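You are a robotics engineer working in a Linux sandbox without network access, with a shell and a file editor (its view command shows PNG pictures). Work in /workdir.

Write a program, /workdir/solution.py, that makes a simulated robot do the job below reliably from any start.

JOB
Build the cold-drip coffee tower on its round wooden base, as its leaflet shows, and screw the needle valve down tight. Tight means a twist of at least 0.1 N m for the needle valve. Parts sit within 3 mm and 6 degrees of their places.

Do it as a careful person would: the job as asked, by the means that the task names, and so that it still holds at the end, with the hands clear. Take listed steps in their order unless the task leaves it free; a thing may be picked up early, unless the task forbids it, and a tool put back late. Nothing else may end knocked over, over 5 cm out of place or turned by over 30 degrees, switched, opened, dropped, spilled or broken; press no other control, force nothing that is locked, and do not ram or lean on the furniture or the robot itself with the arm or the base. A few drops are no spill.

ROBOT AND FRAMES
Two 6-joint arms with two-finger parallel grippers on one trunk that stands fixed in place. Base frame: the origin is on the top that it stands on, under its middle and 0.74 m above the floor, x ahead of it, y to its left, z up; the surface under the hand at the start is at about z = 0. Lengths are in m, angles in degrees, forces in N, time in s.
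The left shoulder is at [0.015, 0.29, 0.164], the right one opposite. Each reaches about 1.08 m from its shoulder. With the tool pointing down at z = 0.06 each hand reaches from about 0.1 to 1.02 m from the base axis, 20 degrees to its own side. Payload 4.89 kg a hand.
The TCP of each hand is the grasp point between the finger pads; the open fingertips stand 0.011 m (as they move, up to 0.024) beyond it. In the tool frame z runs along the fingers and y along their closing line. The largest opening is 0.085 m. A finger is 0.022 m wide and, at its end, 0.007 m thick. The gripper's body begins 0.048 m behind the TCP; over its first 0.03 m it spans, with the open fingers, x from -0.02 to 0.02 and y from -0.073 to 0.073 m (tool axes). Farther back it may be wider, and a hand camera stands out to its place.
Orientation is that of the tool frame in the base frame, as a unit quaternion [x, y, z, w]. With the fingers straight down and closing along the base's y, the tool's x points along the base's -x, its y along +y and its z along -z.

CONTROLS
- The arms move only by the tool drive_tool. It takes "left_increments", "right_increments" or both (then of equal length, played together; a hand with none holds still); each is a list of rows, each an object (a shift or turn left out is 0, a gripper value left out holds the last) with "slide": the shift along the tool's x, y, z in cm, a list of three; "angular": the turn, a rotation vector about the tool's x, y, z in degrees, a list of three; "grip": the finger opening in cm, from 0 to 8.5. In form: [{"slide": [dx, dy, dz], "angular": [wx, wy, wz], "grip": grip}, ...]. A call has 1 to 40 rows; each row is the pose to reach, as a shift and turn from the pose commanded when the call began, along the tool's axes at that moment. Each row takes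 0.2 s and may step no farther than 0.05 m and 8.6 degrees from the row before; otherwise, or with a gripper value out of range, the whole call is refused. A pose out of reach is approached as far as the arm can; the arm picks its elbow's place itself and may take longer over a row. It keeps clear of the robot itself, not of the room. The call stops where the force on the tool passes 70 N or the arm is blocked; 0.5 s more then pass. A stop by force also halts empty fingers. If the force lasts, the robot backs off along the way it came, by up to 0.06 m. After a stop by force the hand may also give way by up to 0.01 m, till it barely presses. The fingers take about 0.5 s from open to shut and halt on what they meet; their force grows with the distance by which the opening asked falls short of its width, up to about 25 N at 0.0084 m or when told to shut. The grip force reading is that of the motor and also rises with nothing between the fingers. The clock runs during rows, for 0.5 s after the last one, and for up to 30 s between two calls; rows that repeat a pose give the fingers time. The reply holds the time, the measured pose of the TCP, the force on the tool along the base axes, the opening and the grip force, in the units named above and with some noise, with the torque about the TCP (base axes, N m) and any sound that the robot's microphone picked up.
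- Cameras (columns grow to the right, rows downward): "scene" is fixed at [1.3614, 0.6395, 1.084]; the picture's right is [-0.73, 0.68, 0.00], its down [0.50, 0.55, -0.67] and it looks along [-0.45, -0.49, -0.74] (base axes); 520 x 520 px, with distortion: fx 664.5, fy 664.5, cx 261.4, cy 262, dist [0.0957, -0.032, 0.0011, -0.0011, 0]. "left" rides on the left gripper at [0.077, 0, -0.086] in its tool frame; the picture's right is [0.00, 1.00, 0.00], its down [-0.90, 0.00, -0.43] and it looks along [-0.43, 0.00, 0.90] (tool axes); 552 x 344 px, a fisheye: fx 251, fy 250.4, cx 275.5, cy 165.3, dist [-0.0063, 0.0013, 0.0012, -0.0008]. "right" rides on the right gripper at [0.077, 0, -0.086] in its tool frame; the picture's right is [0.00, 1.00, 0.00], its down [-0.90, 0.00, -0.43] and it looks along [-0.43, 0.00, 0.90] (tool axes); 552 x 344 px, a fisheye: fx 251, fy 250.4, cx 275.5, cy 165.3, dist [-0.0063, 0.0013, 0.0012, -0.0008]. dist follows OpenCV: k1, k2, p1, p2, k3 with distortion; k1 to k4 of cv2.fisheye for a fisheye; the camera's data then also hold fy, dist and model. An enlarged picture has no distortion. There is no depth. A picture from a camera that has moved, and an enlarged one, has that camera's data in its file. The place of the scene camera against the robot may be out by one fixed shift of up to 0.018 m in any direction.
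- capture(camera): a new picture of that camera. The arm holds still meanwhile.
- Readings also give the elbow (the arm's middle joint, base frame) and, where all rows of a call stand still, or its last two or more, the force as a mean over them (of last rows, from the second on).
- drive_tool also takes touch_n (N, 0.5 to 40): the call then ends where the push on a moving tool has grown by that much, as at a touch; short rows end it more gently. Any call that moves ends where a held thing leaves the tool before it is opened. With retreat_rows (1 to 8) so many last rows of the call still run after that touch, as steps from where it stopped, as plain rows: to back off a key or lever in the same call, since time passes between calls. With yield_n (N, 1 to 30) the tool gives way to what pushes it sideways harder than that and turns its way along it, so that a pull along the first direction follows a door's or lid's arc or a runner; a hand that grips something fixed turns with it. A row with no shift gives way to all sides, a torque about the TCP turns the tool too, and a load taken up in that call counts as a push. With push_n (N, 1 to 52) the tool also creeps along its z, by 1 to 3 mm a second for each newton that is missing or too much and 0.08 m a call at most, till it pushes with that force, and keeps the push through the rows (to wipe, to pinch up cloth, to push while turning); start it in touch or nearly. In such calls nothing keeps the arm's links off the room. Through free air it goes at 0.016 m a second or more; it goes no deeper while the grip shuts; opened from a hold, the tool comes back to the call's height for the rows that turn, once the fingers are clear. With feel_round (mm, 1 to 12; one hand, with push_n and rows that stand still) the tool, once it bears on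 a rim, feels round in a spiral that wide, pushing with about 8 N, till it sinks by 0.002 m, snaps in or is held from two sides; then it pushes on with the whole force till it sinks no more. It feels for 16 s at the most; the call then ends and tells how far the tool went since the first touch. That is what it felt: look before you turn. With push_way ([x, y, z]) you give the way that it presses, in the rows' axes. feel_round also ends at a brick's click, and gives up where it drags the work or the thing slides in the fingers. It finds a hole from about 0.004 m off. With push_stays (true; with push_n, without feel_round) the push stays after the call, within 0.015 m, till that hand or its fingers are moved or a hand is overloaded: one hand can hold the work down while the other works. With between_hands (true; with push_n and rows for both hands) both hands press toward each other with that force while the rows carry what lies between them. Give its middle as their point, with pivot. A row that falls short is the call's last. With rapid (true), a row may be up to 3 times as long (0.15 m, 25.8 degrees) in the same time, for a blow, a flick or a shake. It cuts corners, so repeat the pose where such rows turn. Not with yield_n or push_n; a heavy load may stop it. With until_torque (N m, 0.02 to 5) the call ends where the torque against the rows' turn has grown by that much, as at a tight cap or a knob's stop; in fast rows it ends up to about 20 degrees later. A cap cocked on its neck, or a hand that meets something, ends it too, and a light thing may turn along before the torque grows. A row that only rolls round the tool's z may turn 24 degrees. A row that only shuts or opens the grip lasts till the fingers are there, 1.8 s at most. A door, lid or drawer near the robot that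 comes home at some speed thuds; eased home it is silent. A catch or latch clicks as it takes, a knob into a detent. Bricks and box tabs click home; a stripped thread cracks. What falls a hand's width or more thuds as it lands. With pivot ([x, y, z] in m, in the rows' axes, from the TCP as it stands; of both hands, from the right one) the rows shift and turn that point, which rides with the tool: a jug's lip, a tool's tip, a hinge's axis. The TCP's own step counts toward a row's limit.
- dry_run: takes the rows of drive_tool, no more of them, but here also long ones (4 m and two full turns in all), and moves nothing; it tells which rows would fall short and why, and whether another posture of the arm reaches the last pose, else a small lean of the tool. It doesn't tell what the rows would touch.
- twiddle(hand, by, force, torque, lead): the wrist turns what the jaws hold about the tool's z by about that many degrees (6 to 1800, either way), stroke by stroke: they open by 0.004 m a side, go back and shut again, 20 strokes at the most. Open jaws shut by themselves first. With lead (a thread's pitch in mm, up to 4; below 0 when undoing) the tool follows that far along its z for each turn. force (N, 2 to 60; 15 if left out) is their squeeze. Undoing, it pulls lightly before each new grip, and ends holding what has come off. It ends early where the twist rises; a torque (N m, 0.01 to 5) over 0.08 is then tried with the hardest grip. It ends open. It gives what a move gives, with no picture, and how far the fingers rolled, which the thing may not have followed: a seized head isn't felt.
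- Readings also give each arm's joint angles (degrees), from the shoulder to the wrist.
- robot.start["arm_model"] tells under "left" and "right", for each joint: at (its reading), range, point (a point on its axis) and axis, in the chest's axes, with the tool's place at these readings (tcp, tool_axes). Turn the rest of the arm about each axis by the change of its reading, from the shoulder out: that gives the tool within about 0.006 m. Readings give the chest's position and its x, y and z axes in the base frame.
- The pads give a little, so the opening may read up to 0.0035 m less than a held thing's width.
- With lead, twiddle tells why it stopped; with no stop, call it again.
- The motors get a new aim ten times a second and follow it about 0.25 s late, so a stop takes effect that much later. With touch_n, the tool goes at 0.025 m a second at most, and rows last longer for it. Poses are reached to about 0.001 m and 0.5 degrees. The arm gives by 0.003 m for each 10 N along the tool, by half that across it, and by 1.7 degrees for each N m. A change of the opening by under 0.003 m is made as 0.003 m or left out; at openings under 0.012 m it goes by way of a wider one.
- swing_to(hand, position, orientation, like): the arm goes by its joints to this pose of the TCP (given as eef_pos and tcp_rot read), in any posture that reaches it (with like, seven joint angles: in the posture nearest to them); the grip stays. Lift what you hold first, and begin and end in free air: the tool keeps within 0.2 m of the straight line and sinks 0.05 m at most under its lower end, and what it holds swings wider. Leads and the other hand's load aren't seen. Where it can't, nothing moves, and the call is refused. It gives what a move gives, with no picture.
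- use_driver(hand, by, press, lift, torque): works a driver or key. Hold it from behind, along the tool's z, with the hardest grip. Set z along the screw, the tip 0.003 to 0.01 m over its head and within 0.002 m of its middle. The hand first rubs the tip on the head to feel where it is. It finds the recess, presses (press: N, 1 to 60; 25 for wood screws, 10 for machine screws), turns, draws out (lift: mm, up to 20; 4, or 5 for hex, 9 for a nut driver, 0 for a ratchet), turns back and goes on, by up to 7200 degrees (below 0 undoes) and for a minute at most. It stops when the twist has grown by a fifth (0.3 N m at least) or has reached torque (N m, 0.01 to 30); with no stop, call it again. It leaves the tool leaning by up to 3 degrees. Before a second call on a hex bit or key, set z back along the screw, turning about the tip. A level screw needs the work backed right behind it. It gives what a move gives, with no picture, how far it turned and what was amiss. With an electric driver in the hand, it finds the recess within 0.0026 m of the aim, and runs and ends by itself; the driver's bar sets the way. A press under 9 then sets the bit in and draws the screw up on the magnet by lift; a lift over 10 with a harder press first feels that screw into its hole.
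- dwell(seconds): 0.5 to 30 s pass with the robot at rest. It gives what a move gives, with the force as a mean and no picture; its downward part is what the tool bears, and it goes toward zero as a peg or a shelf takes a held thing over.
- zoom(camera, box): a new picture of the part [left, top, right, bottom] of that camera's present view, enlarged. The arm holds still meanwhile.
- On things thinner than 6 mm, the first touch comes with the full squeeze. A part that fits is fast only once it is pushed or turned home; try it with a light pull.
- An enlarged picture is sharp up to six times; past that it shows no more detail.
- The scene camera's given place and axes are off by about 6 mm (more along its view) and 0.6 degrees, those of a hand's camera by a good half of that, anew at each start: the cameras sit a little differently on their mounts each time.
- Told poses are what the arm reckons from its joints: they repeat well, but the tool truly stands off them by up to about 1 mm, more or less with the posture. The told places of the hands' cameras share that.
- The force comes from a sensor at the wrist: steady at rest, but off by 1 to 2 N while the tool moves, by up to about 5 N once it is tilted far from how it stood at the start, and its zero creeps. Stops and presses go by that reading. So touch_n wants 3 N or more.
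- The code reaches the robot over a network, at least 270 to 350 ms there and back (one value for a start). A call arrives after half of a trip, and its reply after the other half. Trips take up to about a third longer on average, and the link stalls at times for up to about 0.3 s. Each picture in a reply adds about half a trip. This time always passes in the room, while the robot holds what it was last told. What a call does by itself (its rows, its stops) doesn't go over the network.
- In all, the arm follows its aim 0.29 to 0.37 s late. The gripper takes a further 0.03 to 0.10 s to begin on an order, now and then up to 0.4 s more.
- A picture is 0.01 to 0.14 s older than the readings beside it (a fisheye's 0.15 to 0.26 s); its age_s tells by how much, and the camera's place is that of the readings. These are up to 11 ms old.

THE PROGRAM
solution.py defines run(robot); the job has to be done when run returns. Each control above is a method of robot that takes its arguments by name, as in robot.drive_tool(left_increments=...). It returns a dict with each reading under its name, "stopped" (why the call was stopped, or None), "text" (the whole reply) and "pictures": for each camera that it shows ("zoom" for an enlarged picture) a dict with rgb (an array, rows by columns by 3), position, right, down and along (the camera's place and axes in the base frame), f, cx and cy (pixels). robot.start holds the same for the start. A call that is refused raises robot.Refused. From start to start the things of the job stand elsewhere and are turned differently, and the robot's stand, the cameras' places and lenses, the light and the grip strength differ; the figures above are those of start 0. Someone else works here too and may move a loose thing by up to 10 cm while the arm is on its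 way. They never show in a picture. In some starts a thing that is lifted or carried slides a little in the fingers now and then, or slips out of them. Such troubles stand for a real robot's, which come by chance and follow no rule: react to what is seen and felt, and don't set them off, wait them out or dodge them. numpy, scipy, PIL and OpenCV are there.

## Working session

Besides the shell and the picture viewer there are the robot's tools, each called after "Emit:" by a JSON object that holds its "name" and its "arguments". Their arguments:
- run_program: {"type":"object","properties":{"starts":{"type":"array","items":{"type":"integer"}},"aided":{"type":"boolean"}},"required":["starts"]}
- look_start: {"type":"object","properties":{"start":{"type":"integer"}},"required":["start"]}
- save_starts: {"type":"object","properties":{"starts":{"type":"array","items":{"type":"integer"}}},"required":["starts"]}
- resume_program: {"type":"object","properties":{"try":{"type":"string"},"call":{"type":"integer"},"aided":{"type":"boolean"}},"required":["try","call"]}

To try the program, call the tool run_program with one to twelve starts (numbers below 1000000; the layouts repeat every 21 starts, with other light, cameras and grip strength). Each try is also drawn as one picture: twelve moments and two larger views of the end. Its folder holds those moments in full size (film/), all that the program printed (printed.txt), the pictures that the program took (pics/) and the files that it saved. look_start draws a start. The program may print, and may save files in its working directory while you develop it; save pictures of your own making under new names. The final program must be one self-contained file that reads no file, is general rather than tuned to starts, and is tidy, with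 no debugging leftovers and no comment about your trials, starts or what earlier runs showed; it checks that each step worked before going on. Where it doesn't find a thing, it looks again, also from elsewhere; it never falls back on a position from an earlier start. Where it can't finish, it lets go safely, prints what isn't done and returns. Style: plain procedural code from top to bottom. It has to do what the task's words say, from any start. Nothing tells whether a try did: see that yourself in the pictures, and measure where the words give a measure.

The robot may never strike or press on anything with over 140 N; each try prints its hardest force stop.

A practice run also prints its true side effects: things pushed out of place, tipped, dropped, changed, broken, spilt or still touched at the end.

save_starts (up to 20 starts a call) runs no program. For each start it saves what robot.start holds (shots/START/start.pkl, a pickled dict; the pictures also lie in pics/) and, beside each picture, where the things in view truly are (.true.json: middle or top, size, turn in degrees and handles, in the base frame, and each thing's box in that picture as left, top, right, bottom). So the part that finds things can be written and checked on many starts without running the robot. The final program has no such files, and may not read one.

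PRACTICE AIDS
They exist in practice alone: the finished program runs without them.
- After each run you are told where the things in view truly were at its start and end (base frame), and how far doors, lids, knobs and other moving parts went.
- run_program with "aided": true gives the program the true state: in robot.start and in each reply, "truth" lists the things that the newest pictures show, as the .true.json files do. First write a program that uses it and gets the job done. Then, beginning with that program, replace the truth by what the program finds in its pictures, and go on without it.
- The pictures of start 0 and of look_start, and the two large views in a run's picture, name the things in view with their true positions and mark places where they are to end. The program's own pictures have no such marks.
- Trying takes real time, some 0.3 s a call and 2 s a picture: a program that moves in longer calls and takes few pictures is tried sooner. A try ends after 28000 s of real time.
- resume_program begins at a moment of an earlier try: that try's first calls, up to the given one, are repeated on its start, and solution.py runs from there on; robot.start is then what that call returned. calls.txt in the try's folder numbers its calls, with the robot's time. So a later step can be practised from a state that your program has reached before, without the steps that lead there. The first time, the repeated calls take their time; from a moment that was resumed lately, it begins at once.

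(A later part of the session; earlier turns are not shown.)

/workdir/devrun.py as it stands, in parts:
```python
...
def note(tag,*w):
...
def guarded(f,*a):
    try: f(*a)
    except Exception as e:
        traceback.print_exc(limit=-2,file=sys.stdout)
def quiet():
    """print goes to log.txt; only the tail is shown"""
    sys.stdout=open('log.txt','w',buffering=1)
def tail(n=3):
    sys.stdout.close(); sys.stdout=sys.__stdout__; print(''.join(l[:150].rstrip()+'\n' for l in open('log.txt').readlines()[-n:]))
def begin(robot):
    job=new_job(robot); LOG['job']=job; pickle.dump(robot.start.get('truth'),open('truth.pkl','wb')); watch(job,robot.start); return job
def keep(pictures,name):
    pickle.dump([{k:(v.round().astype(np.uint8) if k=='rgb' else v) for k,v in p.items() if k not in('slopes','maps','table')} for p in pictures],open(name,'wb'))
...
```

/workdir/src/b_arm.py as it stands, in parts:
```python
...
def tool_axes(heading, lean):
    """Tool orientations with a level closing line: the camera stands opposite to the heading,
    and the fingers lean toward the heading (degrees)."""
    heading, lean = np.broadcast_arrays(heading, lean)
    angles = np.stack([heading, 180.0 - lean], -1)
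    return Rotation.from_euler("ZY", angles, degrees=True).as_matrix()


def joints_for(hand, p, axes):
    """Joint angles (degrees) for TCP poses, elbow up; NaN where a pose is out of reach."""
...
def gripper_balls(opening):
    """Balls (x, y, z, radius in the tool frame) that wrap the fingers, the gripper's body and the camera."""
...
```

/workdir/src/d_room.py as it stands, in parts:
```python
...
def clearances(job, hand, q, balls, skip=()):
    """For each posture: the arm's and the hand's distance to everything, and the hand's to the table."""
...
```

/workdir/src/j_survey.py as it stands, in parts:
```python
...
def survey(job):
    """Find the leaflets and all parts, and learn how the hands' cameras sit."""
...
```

```bash
cd /workdir; cat src/f_sight.py src/g_look.py
```

```text
# ---------------------------------------------------------------- seeing

CAMERA_AXES = np.array([[0.0, 1.0, 0.0], [-0.902, 0.0, -0.4317], [-0.4317, 0.0, 0.902]]).T


def develop(shot, hand=None, pose=None, opening=None):
    """A picture with its camera and its colour gradients."""
    smooth = cv2.GaussianBlur(shot["rgb"].astype(np.float32), (0, 0), 1.0)
    picture = {"rgb": smooth, "hand": hand, "tool": pose, "opening": opening, "f": shot["f"], "centre": np.array([shot["cx"], shot["cy"]]),
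               "told": (np.array(shot["position"]), np.array([shot["right"], shot["down"], shot["along"]]).T),
               "slopes": [cv2.Sobel(smooth, -1, *way) / 8 for way in ((1, 0), (0, 1))]}
    picture["eye"], picture["axes"] = picture["told"]
    return picture


def remount(picture, mount):
    """Correct a picture's camera by a shift and a turn in the camera's own axes."""
    eye, axes = picture["told"]
    picture["eye"], picture["axes"] = eye + axes @ mount[:3], axes @ Rotation.from_rotvec(mount[3:]).as_matrix()


def pixels(picture, points):
    seen = (points - picture["eye"]) @ picture["axes"]
    return picture["f"] * seen[..., :2] / np.maximum(seen[..., 2:], 0.01) + picture["centre"]


def in_frame(picture, uv, margin=3):
    (height, width), u, v = picture["rgb"].shape[:2], uv[..., 0], uv[..., 1]
    return (u > margin) & (v > margin) & (u < width - margin - 1) & (v < height - margin - 1)


def on_level(picture, uv, height):
    """Where the rays through these pixels meet a level plane."""
    rays = np.concatenate([(uv - picture["centre"]) / picture["f"], np.ones_like(uv[..., :1])], -1) @ picture["axes"].T
    return picture["eye"] + rays * (height - picture["eye"][2]) / np.minimum(rays[..., 2:], -0.1)


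def sample(image, uv):
    """An image's values at a table of pixel places."""
    return cv2.remap(image, uv.astype(np.float32), None, cv2.INTER_LINEAR, borderMode=cv2.BORDER_REPLICATE)


def leaflet_outline(spacing):
    """Points and directions along the border of a leaflet's face."""
    corners = np.array([[0, -1, 1], [0, 1, 1], [1, 1, 0], [1, -1, 0]]) * [LEAFLET_LEAN, RADIUS["leaflet"], LEAFLET_HEIGHT]
    count = int(0.3 / spacing)
    sides = np.repeat(np.roll(corners, -1, 0) - corners, count, 0)
    points = np.repeat(corners, count, 0) + sides * np.tile(np.linspace(0.03, 0.97, count), 4)[:, None]
    return points, sides / np.linalg.norm(sides, axis=1)[:, None]


def outline(thing, eye, spacing):
    """Points and directions along a thing's edges as seen from the eye, all in the thing's own frame."""
    kind = thing["kind"]
    if kind == "leaflet":
        return leaflet_outline(spacing)
    profile, points, ways = np.array(PROFILES[kind]) * MM, [], []
    rises, off_axis, bearing = np.roll(profile, -1, 0) - profile, max(np.hypot(*eye[:2]), 1e-6), np.arctan2(eye[1], eye[0])

    def circle(r):
        return np.linspace(0, 2 * np.pi, int(np.clip(2 * np.pi * np.sqrt(r * 0.012) / spacing, 6, 200)), endpoint=False)

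    def add_arc(x, y, r, z, a):
        points.append(np.c_[x + r * np.cos(a), y + r * np.sin(a), z + 0 * a])
        ways.append(np.c_[-np.sin(a), np.cos(a), 0 * a])

    for x, y, _ in HOLES if thing.get("holes") else []:
        add_arc(x, y, HOLE_RADIUS, HEIGHT[kind] - 0.0007, circle(HOLE_RADIUS))
    for k, ((r, z), before, after) in enumerate(zip(profile, np.roll(rises, 1, 0), rises)):
        if r == 0:
            continue
        a = circle(r)
        facing = [rise[1] * (off_axis * np.cos(a - bearing) - r) > rise[0] * (eye[2] - z) for rise in (before, after)]
        if k in CREASES[kind]:
            add_arc(0, 0, r, z, a)
        elif before[0] * after[1] > before[1] * after[0]:
            add_arc(0, 0, r, z, a[facing[0] != facing[1]])
        cosine = (r + after[0] / after[1] * (eye[2] - z)) / off_axis if after[1] > 0.002 else 1
        if abs(cosine) < 1:
            count = int(np.hypot(*after) * off_axis / np.linalg.norm(eye) / spacing + 0.5)
            radii, heights = ((r, z) + after * (np.arange(count)[:, None] + 0.5) / max(count, 1)).T
            for a in bearing + np.arccos(cosine) * np.array([-1, 1]):
                points.append(np.c_[radii * np.cos(a), radii * np.sin(a), heights])
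                ways.append(np.tile([after[0] * np.cos(a), after[0] * np.sin(a), after[1]] / np.hypot(*after), (count, 1)))
    points, ways = np.vstack(points), np.vstack(ways)
    toward = (eye - points) / np.linalg.norm(eye - points, axis=1)[:, None]
    rays = points[:, None] + toward[:, None] * np.geomspace(0.0015, 0.11, 28)[:, None]
    shown = thing_gap({"kind": kind, "foot": np.zeros(3), "axes": np.eye(3)}, rays).min(1) > -0.0006
    return points[shown], ways[shown]


def hidden(picture, points, others):
    """Which points lie behind the camera's own hand or behind other things."""
    toward = picture["eye"] - points
    toward /= np.linalg.norm(toward, axis=1)[:, None]
    behind = np.zeros(len(points), bool)
    if picture["hand"]:
        balls = gripper_balls(picture["opening"])
        balls = balls[(balls[:, 2] > -0.085) & (balls[:, 3] > 0)]
        middles = (balls[:, :3] @ picture["tool"][1].T + picture["tool"][0])[None] - points[:, None]
        along = np.maximum(np.einsum("nki,ni->nk", middles, toward), 0)
        behind = (np.linalg.norm(middles - along[..., None] * toward[:, None], axis=-1) < balls[:, 3] + 0.001).any(1)
    for other in others:
        height, radius = (other["block"][2], np.hypot(*other["block"][:2]) / 2) if "block" in other else (HEIGHT[other["kind"]], RADIUS[other["kind"]])
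        middle, size = other["foot"] + other["axes"][:, 2] * height / 2, np.hypot(radius, height / 2)
        along = ((middle - points) * toward).sum(1)
        near = (np.linalg.norm(middle - points - along[:, None] * toward, axis=1) < size) & (along > -size) & ~behind
        if near.any():
            steps = np.maximum(along[near, None] + np.linspace(-size, size, 48), 0.002)
            behind[near] = thing_gap(other, points[near, None] + steps[..., None] * toward[near, None]).min(1) < 0.0002
    return behind


def seen_edges(picture, thing, others=(), count=6.0):
    """The points of a part's edges that show in a picture (in the part's frame), their pixels and their normals."""
    spacing = count * np.linalg.norm(picture["eye"] - thing["foot"]) / picture["f"]
    own, ways = outline(thing, (picture["eye"] - thing["foot"]) @ thing["axes"], max(min(spacing, RADIUS[thing["kind"]] / 6), 0.0008))
    points = own @ thing["axes"].T + thing["foot"]
    uv = pixels(picture, points)
    along = pixels(picture, points + 0.0005 * ways @ thing["axes"].T) - uv
    shown = in_frame(picture, uv) & ~hidden(picture, points, others)
    normals = along[:, ::-1] * [1, -1] / np.maximum(np.linalg.norm(along, axis=1), 1e-9)[:, None]
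    return own[shown], uv[shown], normals[shown], shown.mean()


def edge_strengths(picture, uv, normals, reach):
    """How clearly an edge crosses each normal at each pixel along it, and by what fraction of a pixel it lies off."""
    places = uv[:, None] + normals[:, None] * np.arange(-reach - 1, reach + 2)[:, None]
    sideways = 1.5 * normals[:, None, ::-1] * [1, -1]
    du, dv = (sum(sample(slope, places + k * sideways) for k in (-1, 0, 1)) / 3 for slope in picture["slopes"])
    nu, nv = normals[:, 0, None, None], normals[:, 1, None, None]
    across, along = np.linalg.norm(du * nu + dv * nv, axis=-1), np.linalg.norm(du * nv - dv * nu, axis=-1)
    before, here, after = across[:, :-2], across[:, 1:-1], across[:, 2:]
    clear = np.maximum(here - 1.5 * along[:, 1:-1], 0) * (here > before) * (here >= after)
    return clear**2 / (clear**2 + 3.0**2) * (0.7 + 0.3 * clear / (clear + 15)), 0.5 * (after - before) / np.maximum(2 * here - before - after, 1e-6)


def middle_of(thing):
    return thing["foot"] + thing["axes"][:, 2] * HEIGHT[thing["kind"]] / 2


def shifted(thing, change):
    """A part moved by a shift and by a turn about its middle."""
    half = np.array([0, 0, HEIGHT[thing["kind"]] / 2])
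    axes = Rotation.from_rotvec(change[3:]).as_matrix() @ thing["axes"]
    return {**thing, "foot": thing["foot"] + thing["axes"] @ half + change[:3] - axes @ half, "axes": axes}


def fit(picture, thing, freedom, others=()):
    """The pose in which a part's edges agree best with a picture. The rows of freedom are its likely changes of pose.
    The result also tells the share of the edges that agree and the share that is in view."""
    random, state, width = np.random.default_rng(0), np.zeros(len(freedom)), 1.0
    near = max(1.2, 0.0004 * picture["f"] / np.linalg.norm(picture["eye"] - middle_of(thing)))
    for search in (True, True, False, False):
        guess = shifted(thing, state @ freedom)
        own, uv, normals, in_view = seen_edges(picture, guess, others)
        if len(uv) < 12:
            return {**thing, "agree": 0.0, "in_view": 0.0, "matches": None}
        moved = [shifted(thing, (state + 0.01 * unit) @ freedom) for unit in np.eye(len(freedom))]
        slopes = np.array([((pixels(picture, own @ m["axes"].T + m["foot"]) - uv) * normals).sum(1) / 0.01 for m in moved])
        sway = np.sqrt((slopes**2).sum(0).mean())
        reach = int(np.clip(4 * sway * width, 5, 90)) if search else int(3.5 * near)
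        strengths, fractions = edge_strengths(picture, uv, normals, reach)
        rows, steps = np.arange(len(uv)), np.arange(-reach, reach + 1)
        if search:
            change, spread = np.zeros(len(state)), np.eye(len(state)) * (1.3 * width)**2
            for blur in np.geomspace(max(0.2 * sway * width, near), near, 5):
                bell = -0.5 * (np.arange(-int(1.5 * blur), int(1.5 * blur) + 1)[None] / blur)**2
                table = np.pad(ndimage.grey_dilation(strengths, structure=bell, mode="constant").clip(0), ((0, 0), (1, 1)))
                tries = np.vstack([change, random.multivariate_normal(change, spread, 1500)])
                columns = np.clip((tries @ slopes + reach + 1.5).astype(int), 0, 2 * reach + 2)
                merit = table[rows, columns].mean(1) - 0.004 * ((state + tries)**2).sum(1)
                best = tries[np.argsort(-merit)[:40]]
                change, spread = best[0], 1.5 * (best - best[0]).T @ (best - best[0]) / 40
            state, width = state + change, max(0.25, np.sqrt(np.trace(spread)))
        else:
            nearest = (strengths * np.exp(-0.5 * (steps / near / 1.25)**2)).argmax(1)
            offsets, trust = steps[nearest] + fractions[rows, nearest].clip(-0.5, 0.5), strengths[rows, nearest]
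            change = np.zeros(len(state))
            for _ in range(4):
                weights = trust * np.exp(-0.5 * ((offsets - change @ slopes) / near)**2)
                change = np.linalg.solve(slopes * weights @ slopes.T + 6 * np.eye(len(state)), slopes * weights @ offsets - 6 * state)
            state = state + change
    matches = (own, uv + normals * offsets[:, None], normals, weights)
    return {**shifted(thing, state @ freedom), "agree": weights.mean(), "in_view": in_view, "matches": matches}


def loose(flat=0.0, up=0.0, tilt=0.0, spin=0.0):
    """Freedom to shift (mm) and to turn (degrees) in the base frame."""
    amounts = np.array([flat * MM, flat * MM, up * MM, *np.radians([tilt, tilt, spin])])
    return np.diag(amounts)[amounts > 0]


def edge_maps(picture, blur):
    """For eight directions: how near each pixel lies to a clear edge with that normal."""
    du, dv = picture["slopes"]
    a, b = (du * du - dv * dv).sum(-1), 2 * (du * dv).sum(-1)
    size, angle = np.hypot(a, b), np.arctan2(b, a) / 2
    grid, step = np.stack(np.meshgrid(*map(np.arange, size.shape[::-1])), -1), np.stack([np.cos(angle), np.sin(angle)], -1)
    clear = size / (size + 3.0**2) * (size >= sample(size, grid + step)) * (size >= sample(size, grid - step))
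    maps = []
    for k in range(8):
        fitting = (clear * np.maximum(np.cos(2 * angle - k * np.pi / 4), 0)**2).astype(np.float32)
        spread = [share * cv2.dilate(fitting, cv2.getStructuringElement(cv2.MORPH_ELLIPSE, (2 * round(far * blur) + 1,) * 2))
                  for far, share in ((0.5, 1.0), (1.0, 0.65), (1.5, 0.3))]
        spread = np.max(spread, 0)
        maps.append(np.pad(spread - 0.7 * cv2.blur(spread, (int(12 * blur),) * 2), 1, constant_values=0.1))
    return np.array(maps)


def scan(picture, model, places, step):
    """How well a part's edges would agree with a picture at each of many places of its foot."""
    if "maps" not in picture:
        picture["maps"] = edge_maps(picture, step * picture["f"] / np.linalg.norm(picture["eye"] - places.mean(0)))
    scores, limits = np.zeros(len(places)), np.array(picture["maps"].shape[:0:-1]) - 1
    _, tiles = np.unique((places[:, :2] // max(0.07, RADIUS[model["kind"]])) @ [1, 100], return_inverse=True)
    for tile in range(tiles.max(initial=-1) + 1):
        members = np.flatnonzero(tiles == tile)
        middle = places[members].mean(0)
        points, ways = outline(model, (picture["eye"] - middle) @ model["axes"], RADIUS[model["kind"]]**0.5 / 40)
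        keep = np.linspace(0, len(points) - 1, min(len(points), 48)).astype(int)
        points, ways = points[keep] @ model["axes"].T, ways[keep] @ model["axes"].T
        along = pixels(picture, middle + points + 0.0005 * ways) - pixels(picture, middle + points)
        bins = np.round(np.arctan2(along[:, 1], along[:, 0]) / np.pi * 8 + 4).astype(int) % 8
        feet, points = (np.float32(v @ picture["axes"]).T for v in (places[members] - picture["eye"], points))
        scale = np.float32(picture["f"]) / (feet[2, :, None] + points[2])
        u, v = (((feet[k, :, None] + points[k]) * scale + float(picture["centre"][k] + 1.5)).clip(0, int(limits[k])).astype(np.int32) for k in (0, 1))
        scores[members] = picture["maps"][bins, v, u].mean(1)
    return scores


def peaks(places, scores, apart, count):
    """The best places, no two of them close together."""
    found, scores = [], scores.copy()
    while len(found) < count and scores.max(initial=0) > 0.15:
        found.append(scores.argmax())
        scores[np.linalg.norm(places - places[found[-1]], axis=1) < apart] = 0
    return found


def look(job, hand, target, radius):
    """An enlarged picture from a hand's camera, round a point."""
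    lens, (p, axes) = job["robot"].start["pictures"][hand], tcp(job, hand)
    seen = (target - p - axes @ CAMERA_IN_TOOL) @ axes @ CAMERA_AXES
    off_axis = np.hypot(*seen[:2]) + 1e-9
    middle = lens["f"] * np.arctan2(off_axis, seen[2]) * seen[:2] / off_axis + [lens["cx"], lens["cy"]]
    size = np.array(lens["rgb"].shape[1::-1])
    half = np.clip(lens["f"] * np.arctan(radius / np.linalg.norm(seen)), 40, [215, size[1] / 2])
    middle = np.clip(middle, half, size - half)
    reply = ask(job, "zoom", camera=hand, box=[*(middle - half).tolist(), *(middle + half).tolist()])
    picture = develop(reply["pictures"]["zoom"], hand, tcp(job, hand), job["now"][hand + "_grip_width"])
    remount(picture, job["mount"][hand])
    return picture
```

```bash
cd /workdir; cat src/h_find.py; cat devjob.py devrun.py solution.py; cat tmp/r1.py | head -40
```

```text
# ---------------------------------------------------------------- finding things

WORK_AREA = np.array([[0.6, -0.62], [1.12, 0.78]])
STEP = 0.0025


def colour_at(picture, points):
    """The logarithms of brightness, red over green and green over blue, at a table of points."""
    uv = pixels(picture, points)
    red, green, blue = np.moveaxis(np.concatenate([sample(picture["rgb"], uv[k:k + 30000]) for k in range(0, len(uv), 30000)]) + 8, -1, 0)
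    return np.log(np.stack([(red + green + blue) / 3, red / green, green / blue], -1))


def grid_over(area, step, height=0.0):
    x, y = np.meshgrid(np.arange(area[0][0], area[1][0], step), np.arange(area[0][1], area[1][1], step), indexing="ij")
    return np.stack([x, y, np.full(x.shape, height)], -1)


def has_colour(picture, model, places):
    """At which places of its foot a part's colour would be where the picture shows it."""
    if "table" not in picture:
        ground = on_level(picture, grid_over([[0, 0], picture["rgb"].shape[1::-1]], 12)[..., :2], 0.0).reshape(-1, 3)
        inside = (ground[:, 0] > 0.67) & (ground[:, 0] < 1.02)
        colours = colour_at(picture, ground[inside if inside.sum() > 100 else slice(None), None])[:, 0]
        greyness = abs(colours[:, 1:]).sum(1) + (colours[:, 0] < 4.2)
        picture["table"] = np.median(colours[greyness < max(0.25, np.percentile(greyness, 20))], 0)
    (r, z), limits = COLOURS[model["kind"]]
    around = np.arange(7) * 2 * np.pi / 7
    spots = np.c_[r * np.cos(around), r * np.sin(around), z + 0 * around] * MM @ model["axes"].T
    colours = colour_at(picture, places[:, None] + spots) - picture["table"]
    return ((colours > np.array(limits)[:, 0]) & (colours < np.array(limits)[:, 1])).all(-1).sum(1) >= 4


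def score_map(pictures, model, grid, step, slack=0):
    """For each place of a grid, how well the pictures that show it agree with the model standing there."""
    total, views = np.zeros(grid.shape[:2]), np.zeros(grid.shape[:2])
    for picture in pictures:
        places = grid[1::3, 1::3]
        rise = HEIGHT[model["kind"]] * model["axes"][:, 2]
        shown = in_frame(picture, pixels(picture, places + 0.2 * rise), 12) & in_frame(picture, pixels(picture, places + 0.9 * rise), 12)
        likely, scores = shown.copy(), np.zeros(total.shape)
        if shown.any() and model["kind"] in COLOURS:
            likely[shown] = has_colour(picture, model, places[shown])
        shown, likely = (cv2.resize(np.uint8(m), total.shape[::-1], interpolation=cv2.INTER_NEAREST) > 0
                         for m in (shown, shown & ndimage.binary_dilation(likely)))
        if likely.any():
            scores[likely] = scan(picture, model, grid[likely], step).clip(0)
            total += (ndimage.maximum_filter(scores, 1 + 2 * slack) if slack else scores)**2
        views += shown
    return np.sqrt(total / (views + 0.3))


def hole_turn(picture, thing):
    """A ring or the base, turned so that its holes lie on the dark spots."""
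    turns = np.arange(0, 120, 1.5)
    angles = np.radians(turns[:, None, None] + np.array([0, 120, 240])[:, None] + [0, 0, 0, -2.5, 2.5])
    out = np.array([0.051, 0.054, 0.057, 0.054, 0.054])
    points = np.stack([out * np.cos(angles), out * np.sin(angles), 0.02 + 0 * angles], -1).reshape(len(turns), -1, 3) + thing["foot"]
    brightness = colour_at(picture, points)[..., 0]
    brightness = np.where(in_frame(picture, pixels(picture, points)), brightness, np.median(brightness))
    return {**thing, "axes": turned(turns[brightness.mean(1).argmin()]), "holes": True}


def fit_all(pictures, thing, freedom, others=()):
    """A thing's fits in the pictures that show most of it, best first."""
    found = []
    for picture in pictures:
        if in_frame(picture, pixels(picture, thing["foot"] + thing["axes"][:, 2] * HEIGHT[thing["kind"]] / 2), 15):
            found.append({**fit(picture, thing, freedom, others), "picture": picture})
    return sorted((f for f in found if f["in_view"] > 0.55), key=lambda f: -f["agree"] * f["in_view"])


def overlap(a, b):
    """How far two things reach into each other, seen from above."""
    return RADIUS[a["kind"]] + RADIUS[b["kind"]] - np.linalg.norm(middle_of(a)[:2] - middle_of(b)[:2])


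def rests(kind, fallen):
    """The ways in which a part can rest on the table, each as the height of its foot and its axes."""
    ways = [(0.0, np.eye(3))] if kind not in ("post", "needle") else []
    if fallen and kind in LYING:
        height, slope = LYING[kind]
        ways += [(height, Rotation.from_euler("ZY", [a, 90 - slope], degrees=True).as_matrix())
                 for a in np.arange(0, 180 if kind == "post" else 360, 0.3 / HEIGHT[kind])]
    return ways


def find_parts(pictures, wanted, area, known=(), slack=0, fallen=False):
    """Parts on the table, at most so many of each kind as are wanted."""
    grid, guesses, found = grid_over(area, STEP), [], []
    places = grid.reshape(-1, 3)
    for kind, count in wanted.items():
        ways = rests(kind, fallen)
        offsets = [[0, 0, height] - axes[:, 2] * [1, 1, 0] * HEIGHT[kind] / 2 for height, axes in ways]
        scores = np.array([score_map(pictures, {"kind": kind, "axes": axes}, grid + offset, STEP, slack).ravel() for (_, axes), offset in zip(ways, offsets)])
        for k in peaks(places, scores.max(0), max(RADIUS[kind], 0.016), count + 3):
            for way in {0, scores[:, k].argmax()}:
                guess = {"kind": kind, "foot": places[k] + offsets[way], "axes": ways[way][1]}
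                fits = fit_all(pictures, guess, loose(1.5 + 1.5 * slack, 0.5 * slack, 0, 5 * (ways[way][0] > 0)), known)[:3]
                if fits and fits[0]["agree"] > LEAST[kind]:
                    guesses.append((np.mean([f["agree"] for f in fits]) + scores[way, k] - 2 * LEAST[kind], fits[0]))
    for _, guess in sorted(guesses, key=lambda g: -g[0]):
        if sum(t["kind"] == guess["kind"] for t in found) < wanted[guess["kind"]] and all(overlap(guess, t) < 0.005 + 0.003 * slack for t in [*found, *known]):
            thing = {key: guess[key] for key in ("kind", "foot", "axes")}
            found.append(hole_turn(guess["picture"], thing) if thing["kind"] in ("base", "ring") else thing)
    return found


def find_rack(pictures, area):
    """The rack, and the posts and the needle that stand in it."""
    grid = grid_over(area, STEP)
    maps = {kind: score_map(pictures, {"kind": kind, "axes": np.eye(3)}, grid + [0, 0, z], STEP, 1) for kind, _, _, z in RACK_PLACES[-2:]}
    best = (0.0, None, None)
    for turn in np.arange(0, 360, 1.0):
        total = sum(np.roll(maps[kind], -np.round(turned(turn)[:2, :2] @ [x, y] / STEP).astype(int), (0, 1)) for kind, x, y, _ in RACK_PLACES)
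        best = max(best, (total.max() / len(RACK_PLACES), turn, total.argmax()), key=lambda b: b[0])
    if best[0] < 0.27:
        return None, []
    rack = {"foot": grid.reshape(-1, 3)[best[2]], "axes": turned(best[1]), "block": RACK}
    return rack, [{"kind": kind, "foot": rack["foot"] + rack["axes"] @ place, "axes": np.eye(3)} for kind, *place in RACK_PLACES]


def calibrate(job, pictures, things, slack):
    """Correct both cameras' mounts and the things' places so that all pictures agree."""
    sights = [(k, f) for k, thing in enumerate(things) for f in
              fit_all(pictures, thing, loose(slack, slack / 3, 0, 1.5 * ("holes" in thing)), [t for t in things + job["blocks"] if t is not thing])
              if f["agree"] > LEAST[thing["kind"]]]
    trust = np.r_[[0.004] * 3, [0.008] * 3]

    def misfit(x):
        for picture in pictures:
            remount(picture, x[:6] if picture["hand"] == "left" else x[6:12])
        errors = [x[:6] / trust, x[6:12] / trust, x[12:] / 0.05]
        for k, sight in sights:
            (own, uv, normals, weights), (dx, dy) = sight["matches"], x[12 + 2 * k:14 + 2 * k]
            points = own @ sight["axes"].T + things[k]["foot"] + [dx, dy, 0]
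            errors.append(((pixels(sight["picture"], points) - uv) * normals).sum(1) * np.sqrt(weights * 40 / weights.sum()))
        return np.concatenate(errors)

    x = least_squares(misfit, np.r_[job["mount"]["left"], job["mount"]["right"], np.zeros(2 * len(things))], loss="soft_l1", x_scale=MM, ftol=1e-4).x
    misfit(x)
    job["mount"] = {"left": x[:6], "right": x[6:12]}
    for k, thing in enumerate(things):
        thing["foot"] = thing["foot"] + [*x[12 + 2 * k:14 + 2 * k], 0]


def find_leaflets(pictures):
    """The standing leaflets along the near side of the work area."""
    grid, guesses, found = grid_over([[0.38, -0.95], [0.72, 1.05]], 0.005), [], []
    places = grid.reshape(-1, 3)
    for facings in (np.arange(-8, 9, 2), np.arange(172, 189, 2)):
        scores = np.array([score_map(pictures, {"kind": "leaflet", "axes": turned(a)}, grid, 0.005).ravel() for a in facings])
        for k in peaks(places, scores.max(0), 0.04, 12):
            guess = {"kind": "leaflet", "foot": places[k], "axes": turned(facings[scores[:, k].argmax()])}
            fits = fit_all(pictures, guess, loose(4, 0, 0, 1.5))
            if fits and fits[0]["agree"] > 0.3:
                guesses.append((sum(f["agree"] for f in fits) / (len(fits) + 0.3), fits[0]))
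    for merit, best in sorted(guesses, key=lambda g: -g[0]):
        if merit > 0.25 and all(abs(best["foot"][1] - other["foot"][1]) > 0.38 for other in found):
            found.append({key: best[key] for key in ("kind", "foot", "axes")})
    return found
import sys; sys.path.insert(0,'/workdir')
from dev import np,cv2,json,pickle,time,project,ray,onz,tri,load
import glob
for _f in sorted(glob.glob('/workdir/src/[a-y]_*.py')): exec(compile(open(_f).read(),_f,'exec'))
NAMES={'tower base':'base','tower post':'post','brass finial':'finial','tower ring':'ring','small carafe':'carafe','drip funnel':'funnel','amber coffee chamber':'chamber','stemmed filter':'filter'}
def leaflets(dx,dy,cold=(0.477,0.15,0)):
    return [dict(ridge=(0.597+dx,-0.31+dy),facing=180,width=0.42),dict(ridge=(0.597+dx,0.635+dy),facing=180,width=0.42),dict(ridge=(cold[0]+dx,cold[1]+dy),facing=cold[2],width=0.42),dict(ridge=(0.49+dx,-0.75+dy),facing=0,width=0.36)]
def truth_things(truth):
    return [dict(kind=NAMES[t['name']],foot=np.array([*t['centre'][:2],t['foot_top_z'][0]]),axes=turned(t['yaw']+90),yaw=t['yaw']) for t in truth]
def new_job(robot):
    job=dict(robot=robot,now=dict(robot.start),held={'left':None,'right':None},things=[],blocks=[],leaflets=[],mount={h:np.zeros(6) for h in SIDE})
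    job['aim']={h:tcp(job,h) for h in SIDE}
    return job
def add(job,kind,x,y,z=0):
    job['things'].append(dict(kind=kind,foot=np.array([x,y,z]),axes=np.eye(3))); return job['things'][-1]
def of(job,kind): return [t for t in job['things'] if t['kind']==kind]
def rep(job,h,r,tag=''):
    p,R=tcp(job,h); a=job['aim'][h]
    ex=[l for l in r['text'].split('\n') if not l.startswith(('left_','right_','chest','time','left joints','right joints'))]
    print(f"{tag} t={r.get('time')} {h[0]} p={p} e={((p-a[0])*1000).round(1)} {Rotation.from_matrix(R@a[1].T).as_rotvec(degrees=True).round(1)} F={r.get(h+'_contact_force')} M={r.get(h+'_moment')} w={r.get(h+'_grip_width')} gf={r.get(h+'_gripper_force')} {ex}")
def zoom_at(job,name,P,rad):
    if name=='scene': c=job['robot'].start['pictures']['scene'] if 'sc' not in job else job['sc']; W=H=520
    else:
        p,R=tcp(job,name); W,H=552,344
        c=dict(position=p+R@CAMERA_IN_TOOL,right=R@[0,1,0],down=R@[-0.902,0,-0.4317],along=R@[-0.4317,0,0.902],f=251.,cx=275.5,cy=165.3,model='fisheye',dist=[0,0,0,0])
    uv=project(c,P)[0]; h=c['f']*rad/np.linalg.norm(np.array(P)-c['position'])
    r=ask(job,'zoom',camera=name,box=[float(max(0,uv[0]-h)),float(max(0,uv[1]-h)),float(min(W,uv[0]+h)),float(min(H,uv[1]+h))])
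    job['truth']=r.get('truth'); return r['pictures']['zoom']
def best_pose(job,hands,P,opening,skip,leans=np.arange(-50,51,5),heads=np.arange(0,360,10),extra=None,back=0.0,prefer=0.0003):
    best=(-9,)
    H,L=[a.ravel() for a in np.meshgrid(heads,leans)]; R=tool_axes(H,L)
    for h in hands:
        q=joints_for(h,P-back*R[:,:,2],R); ok=~np.isnan(q).any(1)
        if not ok.any(): continue
        a,n,t=clearances(job,h,q[ok],gripper_balls(opening),skip)
        sc=np.minimum(np.minimum(a,0.02),np.minimum(n*2,0.02))-prefer*abs(L[ok])/10-(t<0.001)
        i=sc.argmax()
        if sc[i]>best[0]: best=(sc[i],h,H[ok][i],L[ok][i],a[i],n[i],t[i],q[ok][i].round())
    return best
def start0(robot):
    job=new_job(robot); job['things']=truth_things(robot.start['truth']); job['leaflets']=leaflets(0,0,(0.47,0.15,0))
    add(job,'lid',0.8164,-0.337); add(job,'needle',0.730,-0.151,0.005); add(job,'sieve',0.9345,-0.214); add(job,'vessel',0.733,-0.441)
    job['blocks']=[dict(foot=np.array([0.71,-0.235,0]),axes=np.eye(3),block=(0.095,0.215,0.025))]
    return job
def park0(job,h): return travel(job,h,np.array([0.45,0.62*SIDE[h],0.42]),tool_axes(0,0))
def grab(job,t,z,opening,hands=SIDE,close=0.0,P=None,up=0.06,**kw):
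    P=t['foot']+[0,0,z] if P is None else P
    b=best_pose(job,hands,P,opening,[t],**kw); print(t['kind'],b); h=b[1]; R=tool_axes(b[2],b[3])
    P=P-kw.get('back',0)*R[:,2]
    if np.linalg.norm(tcp(job,OTHER[h])[0]-[0.45,-0.62*SIDE[h],0.42])>0.01: park(job,OTHER[h])
    rep(job,h,travel(job,h,P+[0,0,up],R,grip=opening),'above')
    zoom_at(job,h,t['foot']+[0,0,z],0.05)
    rep(job,h,slide(job,h,P,step=0.015),'down'); rep(job,h,set_grip(job,h,close),'shut')
    p,R=tcp(job,h); t['in_hand']=(R.T@(t['foot']-p),R.T@t['axes']); job['held'][h]=t
    rep(job,h,slide(job,h,P+[0,0,up],step=0.015),'lift')
    return h,P,R
"""dev wrappers: logging, overlays, checkpoints"""
from devvis import *
import devjob, traceback, os
G=devjob.__dict__; LOG=dict(n=0,calls=0,verbose=True)
def tilt_of(ax): return np.degrees(np.array([ax[0,2],ax[1,2]]))
def fmt(v,k=1): return '['+' '.join(f'{x:.{k}f}' for x in np.ravel(v))+']'
def note(tag,*w):
    if len(w)==2 and isinstance(w[1],dict) and 'picture' in w[1]:
        t,s=w; LOG['n']+=1; job=LOG['job']
        d=Rotation.from_matrix(s['axes']@t['axes'].T).as_rotvec(degrees=True)
        print(f"  {LOG['n']:03d} {tag} {t['kind']} agree {s['agree']:.2f} view {s['in_view']:.2f} d={fmt((s['foot']-t['foot'])*1000)} rot={fmt(d)} at {fmt(s['foot']*1000)}")
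        im=overlay(s['picture'],[s],[o for o in others_than(job,t)],label=False); cv2.putText(im,f"{LOG['n']} {tag} {t['kind']} {s['agree']:.2f}",(4,20),0,0.7,(255,0,0),2)
        cv2.imwrite(f"ov{LOG['n']:03d}.jpg",im[:,:,::-1])
        p={k:v for k,v in s['picture'].items() if k not in('slopes','maps')}; p['rgb']=p['rgb'].round().astype(np.uint8)
        slim=lambda x:{k:v for k,v in x.items() if k in('kind','foot','axes','holes','block')}
        pickle.dump(dict(tag=tag,picture=p,prior=slim(t),fit=slim(s),others=[slim(o) for o in others_than(job,t)]),open(f"fit{LOG['n']:03d}.pkl",'wb'))
    else:
        out=[]
        for x in w:
            if isinstance(x,dict): out.append(' '.join(f'{k}={v:.3g}' if isinstance(v,(float,np.floating)) else f'{k}={v}' for k,v in x.items() if not isinstance(v,(tuple,list,dict,np.ndarray))))
            elif isinstance(x,np.ndarray): out.append(fmt(x))
            elif isinstance(x,float): out.append(f'{x:.4g}')
            else: out.append(str(x))
        print(('' if tag=='plan' else '  ')+tag,*out)
        if tag=='plan': save(LOG['job'])
def save(job):
    pickle.dump({k:v for k,v in job.items() if k!='robot'},open(f"job{LOG['calls']:04d}.pkl",'wb')); print('   @call',LOG['calls'],'t',job['now'].get('time'))
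def watch(job,r):
    T=r.get('truth')
    if not T: return
    old=LOG.setdefault('truth',{}); now={}
    for t in T: now.setdefault(t['name'],[]).append(np.array(t['centre']))
    held=[t['kind'] for t in job['held'].values() if t is not None]
    for name,L in now.items():
        for c in L:
            if name in old and min(np.linalg.norm(c-o) for o in old[name])>0.004 and NAMES[name] not in held:
                print(f"  TRUTH @{LOG['calls']} {NAMES[name]} now at {fmt(c*1000,0)}"); old[name].append(c)
        if name not in old: old[name]=L
_ask=G['ask']
def ask(job,control,**a):
    r=_ask(job,control,**a); LOG['calls']+=1; LOG['job']=job
    watch(job,r)
    ex=[l for l in r['text'].split('\n') if l and not l.startswith(('left_','right_','chest','time','left joints','right joints','hardest press','stops so far'))] if control!='zoom' else []
    h='left' if 'left_increments' in a else 'right' if 'right_increments' in a else a.get('hand') or LOG.get('h'); LOG['h']=h
    opts={k:v for k,v in a.items() if not k.endswith('increments')}
    rows=a.get(f'{h}_increments',[])
    if control!='zoom' and (ex or opts or (len(rows)==1 and 'grip' in rows[0])):
        print(f"      {LOG['calls']} {control[:5]} {h[0]} {' '.join(opts)} z={r[h+'_eef_pos'][2]*1000:.1f} F={fmt(r[h+'_contact_force'])} M={fmt(r[h+'_moment'],2)} w={r[h+'_grip_width']*1000:.1f} g={r[h+'_gripper_force']:.0f}",' | '.join(ex)[:200])
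    return r
G['note']=note; G['ask']=ask
def guarded(f,*a):
    try: f(*a)
    except Exception as e:
        traceback.print_exc(limit=-2,file=sys.stdout)
def quiet():
    """print goes to log.txt; only the tail is shown"""
    sys.stdout=open('log.txt','w',buffering=1)
def tail(n=3):
    sys.stdout.close(); sys.stdout=sys.__stdout__; print(''.join(l[:150].rstrip()+'\n' for l in open('log.txt').readlines()[-n:]))
def begin(robot):
    job=new_job(robot); LOG['job']=job; pickle.dump(robot.start.get('truth'),open('truth.pkl','wb')); watch(job,robot.start); return job
def keep(pictures,name):
    pickle.dump([{k:(v.round().astype(np.uint8) if k=='rgb' else v) for k,v in p.items() if k not in('slopes','maps','table')} for p in pictures],open(name,'wb'))
def resume(robot,path):
    job=pickle.load(open(path,'rb')); job['robot']=robot; LOG['calls']=int(path[-8:-4]); LOG['job']=job
    robot.start.setdefault('pictures',{})
    for h,c in pickle.load(open('/workdir/shots/0/start.pkl','rb'))['pictures'].items(): robot.start['pictures'].setdefault(h,c)
    return job
import sys; sys.path.insert(0,'/workdir')
from devrun import *
def go(robot):
    job=begin(robot); low=survey(job); keep(low,'low.pkl'); note('plan','surveyed'); print(len(job['things']),'things',len(job['leaflets']),'leaflets')
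    learn_mounts(job,low); build(job)
def run(robot):
    quiet(); guarded(go,robot); tail(1)
from devvis import *
import sys,glob
def world(n):
    f=sorted(glob.glob(f'runs/*_start{n}/job0042.pkl'))
    if f: job=pickle.load(open(f[-1],'rb'))
    else:
        M,th,rack,L=pickle.load(open(f'tmp/found{n}.pkl','rb')); job=dict(held={'left':None,'right':None},things=th,leaflets=L,blocks=[rack])
    PARK=np.insert(joints_for('left',np.array([0.42,0.62,0.46]),tool_axes(0,0))[0],2,0)
    job['now']={'left_joint angles':PARK,'right_joint angles':PARK}
    return job
if __name__=='__main__':
  for n in map(int,sys.argv[1:]):
    job=world(n); print(n,[ (l['foot'][:2].round(3).tolist()) for l in job['leaflets']]); th=job['things']; job['things']=[]; job['blocks']=[]
    H,L=[a.ravel() for a in np.meshgrid(np.arange(0,360,10.),np.arange(-70,71,5.))]; A=tool_axes(H,L)
    for z in (0.015,0.05,0.10,0.13):
        row=[]
        for y in np.arange(-0.5,0.71,0.1):
            lo,hi=0.7,1.2
            while hi-lo>0.004:
                x=(lo+hi)/2; P=np.array([x,y,z])-A[:,:,2]*0.02
                ok=any((ease(job,h,P,A,0.03,(0,))>0).any() for h in SIDE)
                lo,hi=(x,hi) if ok else (lo,x)
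            row.append(lo)
        print(z,' '.join(f'{v:.3f}' for v in row))
```

```bash
cd /workdir; tail -30 runs/017_start10/log.txt | cut -c1-300; ls runs/017_start10
```

```text
Traceback (most recent call last):
  File "/workdir/src/j_survey.py", line 23, in survey
    travel(job, hand, np.array([0.58, y, 0.55]), tool_axes(0, -5))
    ~~~~~~^^^^^^^^^^^^^^^^^^^^^^^^^^^^^^^^^^^^^^^^^^^^^^^^^^^^^^^^
  File "/workdir/src/e_move.py", line 68, in travel
    raise Trouble(f"no clear way for the {hand} hand")
devjob.Trouble: no clear way for the right hand
calls.txt
film
film.png
log.txt
pics
printed.txt
solution.py
truth.pkl
```

```bash
cd /workdir; cat > tmp/s1.py <<'E'
from devvis import *
job=dict(held={'left':None,'right':None},things=[],leaflets=[],blocks=[{"foot": np.array([0.8, 0, 0]), "axes": np.eye(3), "block": (0.8, 2.4, 0.27)}])
PARK=np.insert(joints_for('left',np.array([0.42,0.62,0.46]),tool_axes(0,0))[0],2,0)
job['now']={'left_joint angles':PARK,'right_joint angles':PARK}
for y in (-0.15,-0.45,-0.75):
    q=joints_for('right',np.array([0.58,y,0.55]),tool_axes(0,-5)); print(y,q.round(), clearances(job,'right',q,gripper_balls(0.085)) if not np.isnan(q).any() else None)
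for y in (-0.75,-0.7):
  for x,z in ((0.58,0.55),(0.55,0.55),(0.55,0.52),(0.5,0.55)):
    q=joints_for('right',np.array([x,y,z]),tool_axes(0,-5)); print(x,y,z,q.round())
for y in (0.75,0.7):
    q=joints_for('left',np.array([0.58,y,0.55]),tool_axes(0,-5)); print(y,q.round())
E
./py tmp/s1.py; cat runs/017_start10/calls.txt | tail -5 | cut -c1-200
```

```text
-0.15 [[14. 27. 22. 44. 89. 14.]] (array([0.3157]), array([0.2679]), array([0.5379]))
-0.45 [[-17.  14.  41.  51.  92. -17.]] (array([0.3364]), array([0.2679]), array([0.5379]))
-0.75 [[nan nan nan nan nan nan]] None
0.58 -0.75 0.55 [[nan nan nan nan nan nan]]
0.55 -0.75 0.55 [[-46.  28.  21.  46.  94. -45.]]
0.55 -0.75 0.52 [[-46.  23.  35.  54.  94. -45.]]
0.5 -0.75 0.55 [[-49.  18.  36.  51.  94. -49.]]
0.58 -0.7 0.55 [[-40.  28.  21.  45.  93. -40.]]
0.55 -0.7 0.55 [[-42.  22.  31.  49.  93. -42.]]
0.55 -0.7 0.52 [[-42.  18.  42.  56.  93. -42.]]
0.5 -0.7 0.55 [[-46.  13.  43.  52.  94. -46.]]
0.75 [[nan nan nan nan nan nan]]
0.7 [[-40.  28.  21.  45.  93. -40.]]
18 29.1 s zoom
19 34.9 s drive_tool
20 35.3 s zoom
21 38.5 s drive_tool
22 38.9 s zoom
```

```bash
cd /workdir; sed -i 's/np.array(\[0.58, y, 0.55\])/np.array([0.55, y, 0.53])/' src/j_survey.py; cat > solution.py <<'E'
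import sys; sys.path.insert(0,'/workdir')
from devrun import *
def go(robot):
    job=begin(robot); low=survey(job); keep(low,'low.pkl'); note('plan','surveyed'); print(len(job['things']),'things',len(job['leaflets']),'leaflets')
def run(robot):
    quiet(); guarded(go,robot); tail(1)
E
```

```text
(no output)
```

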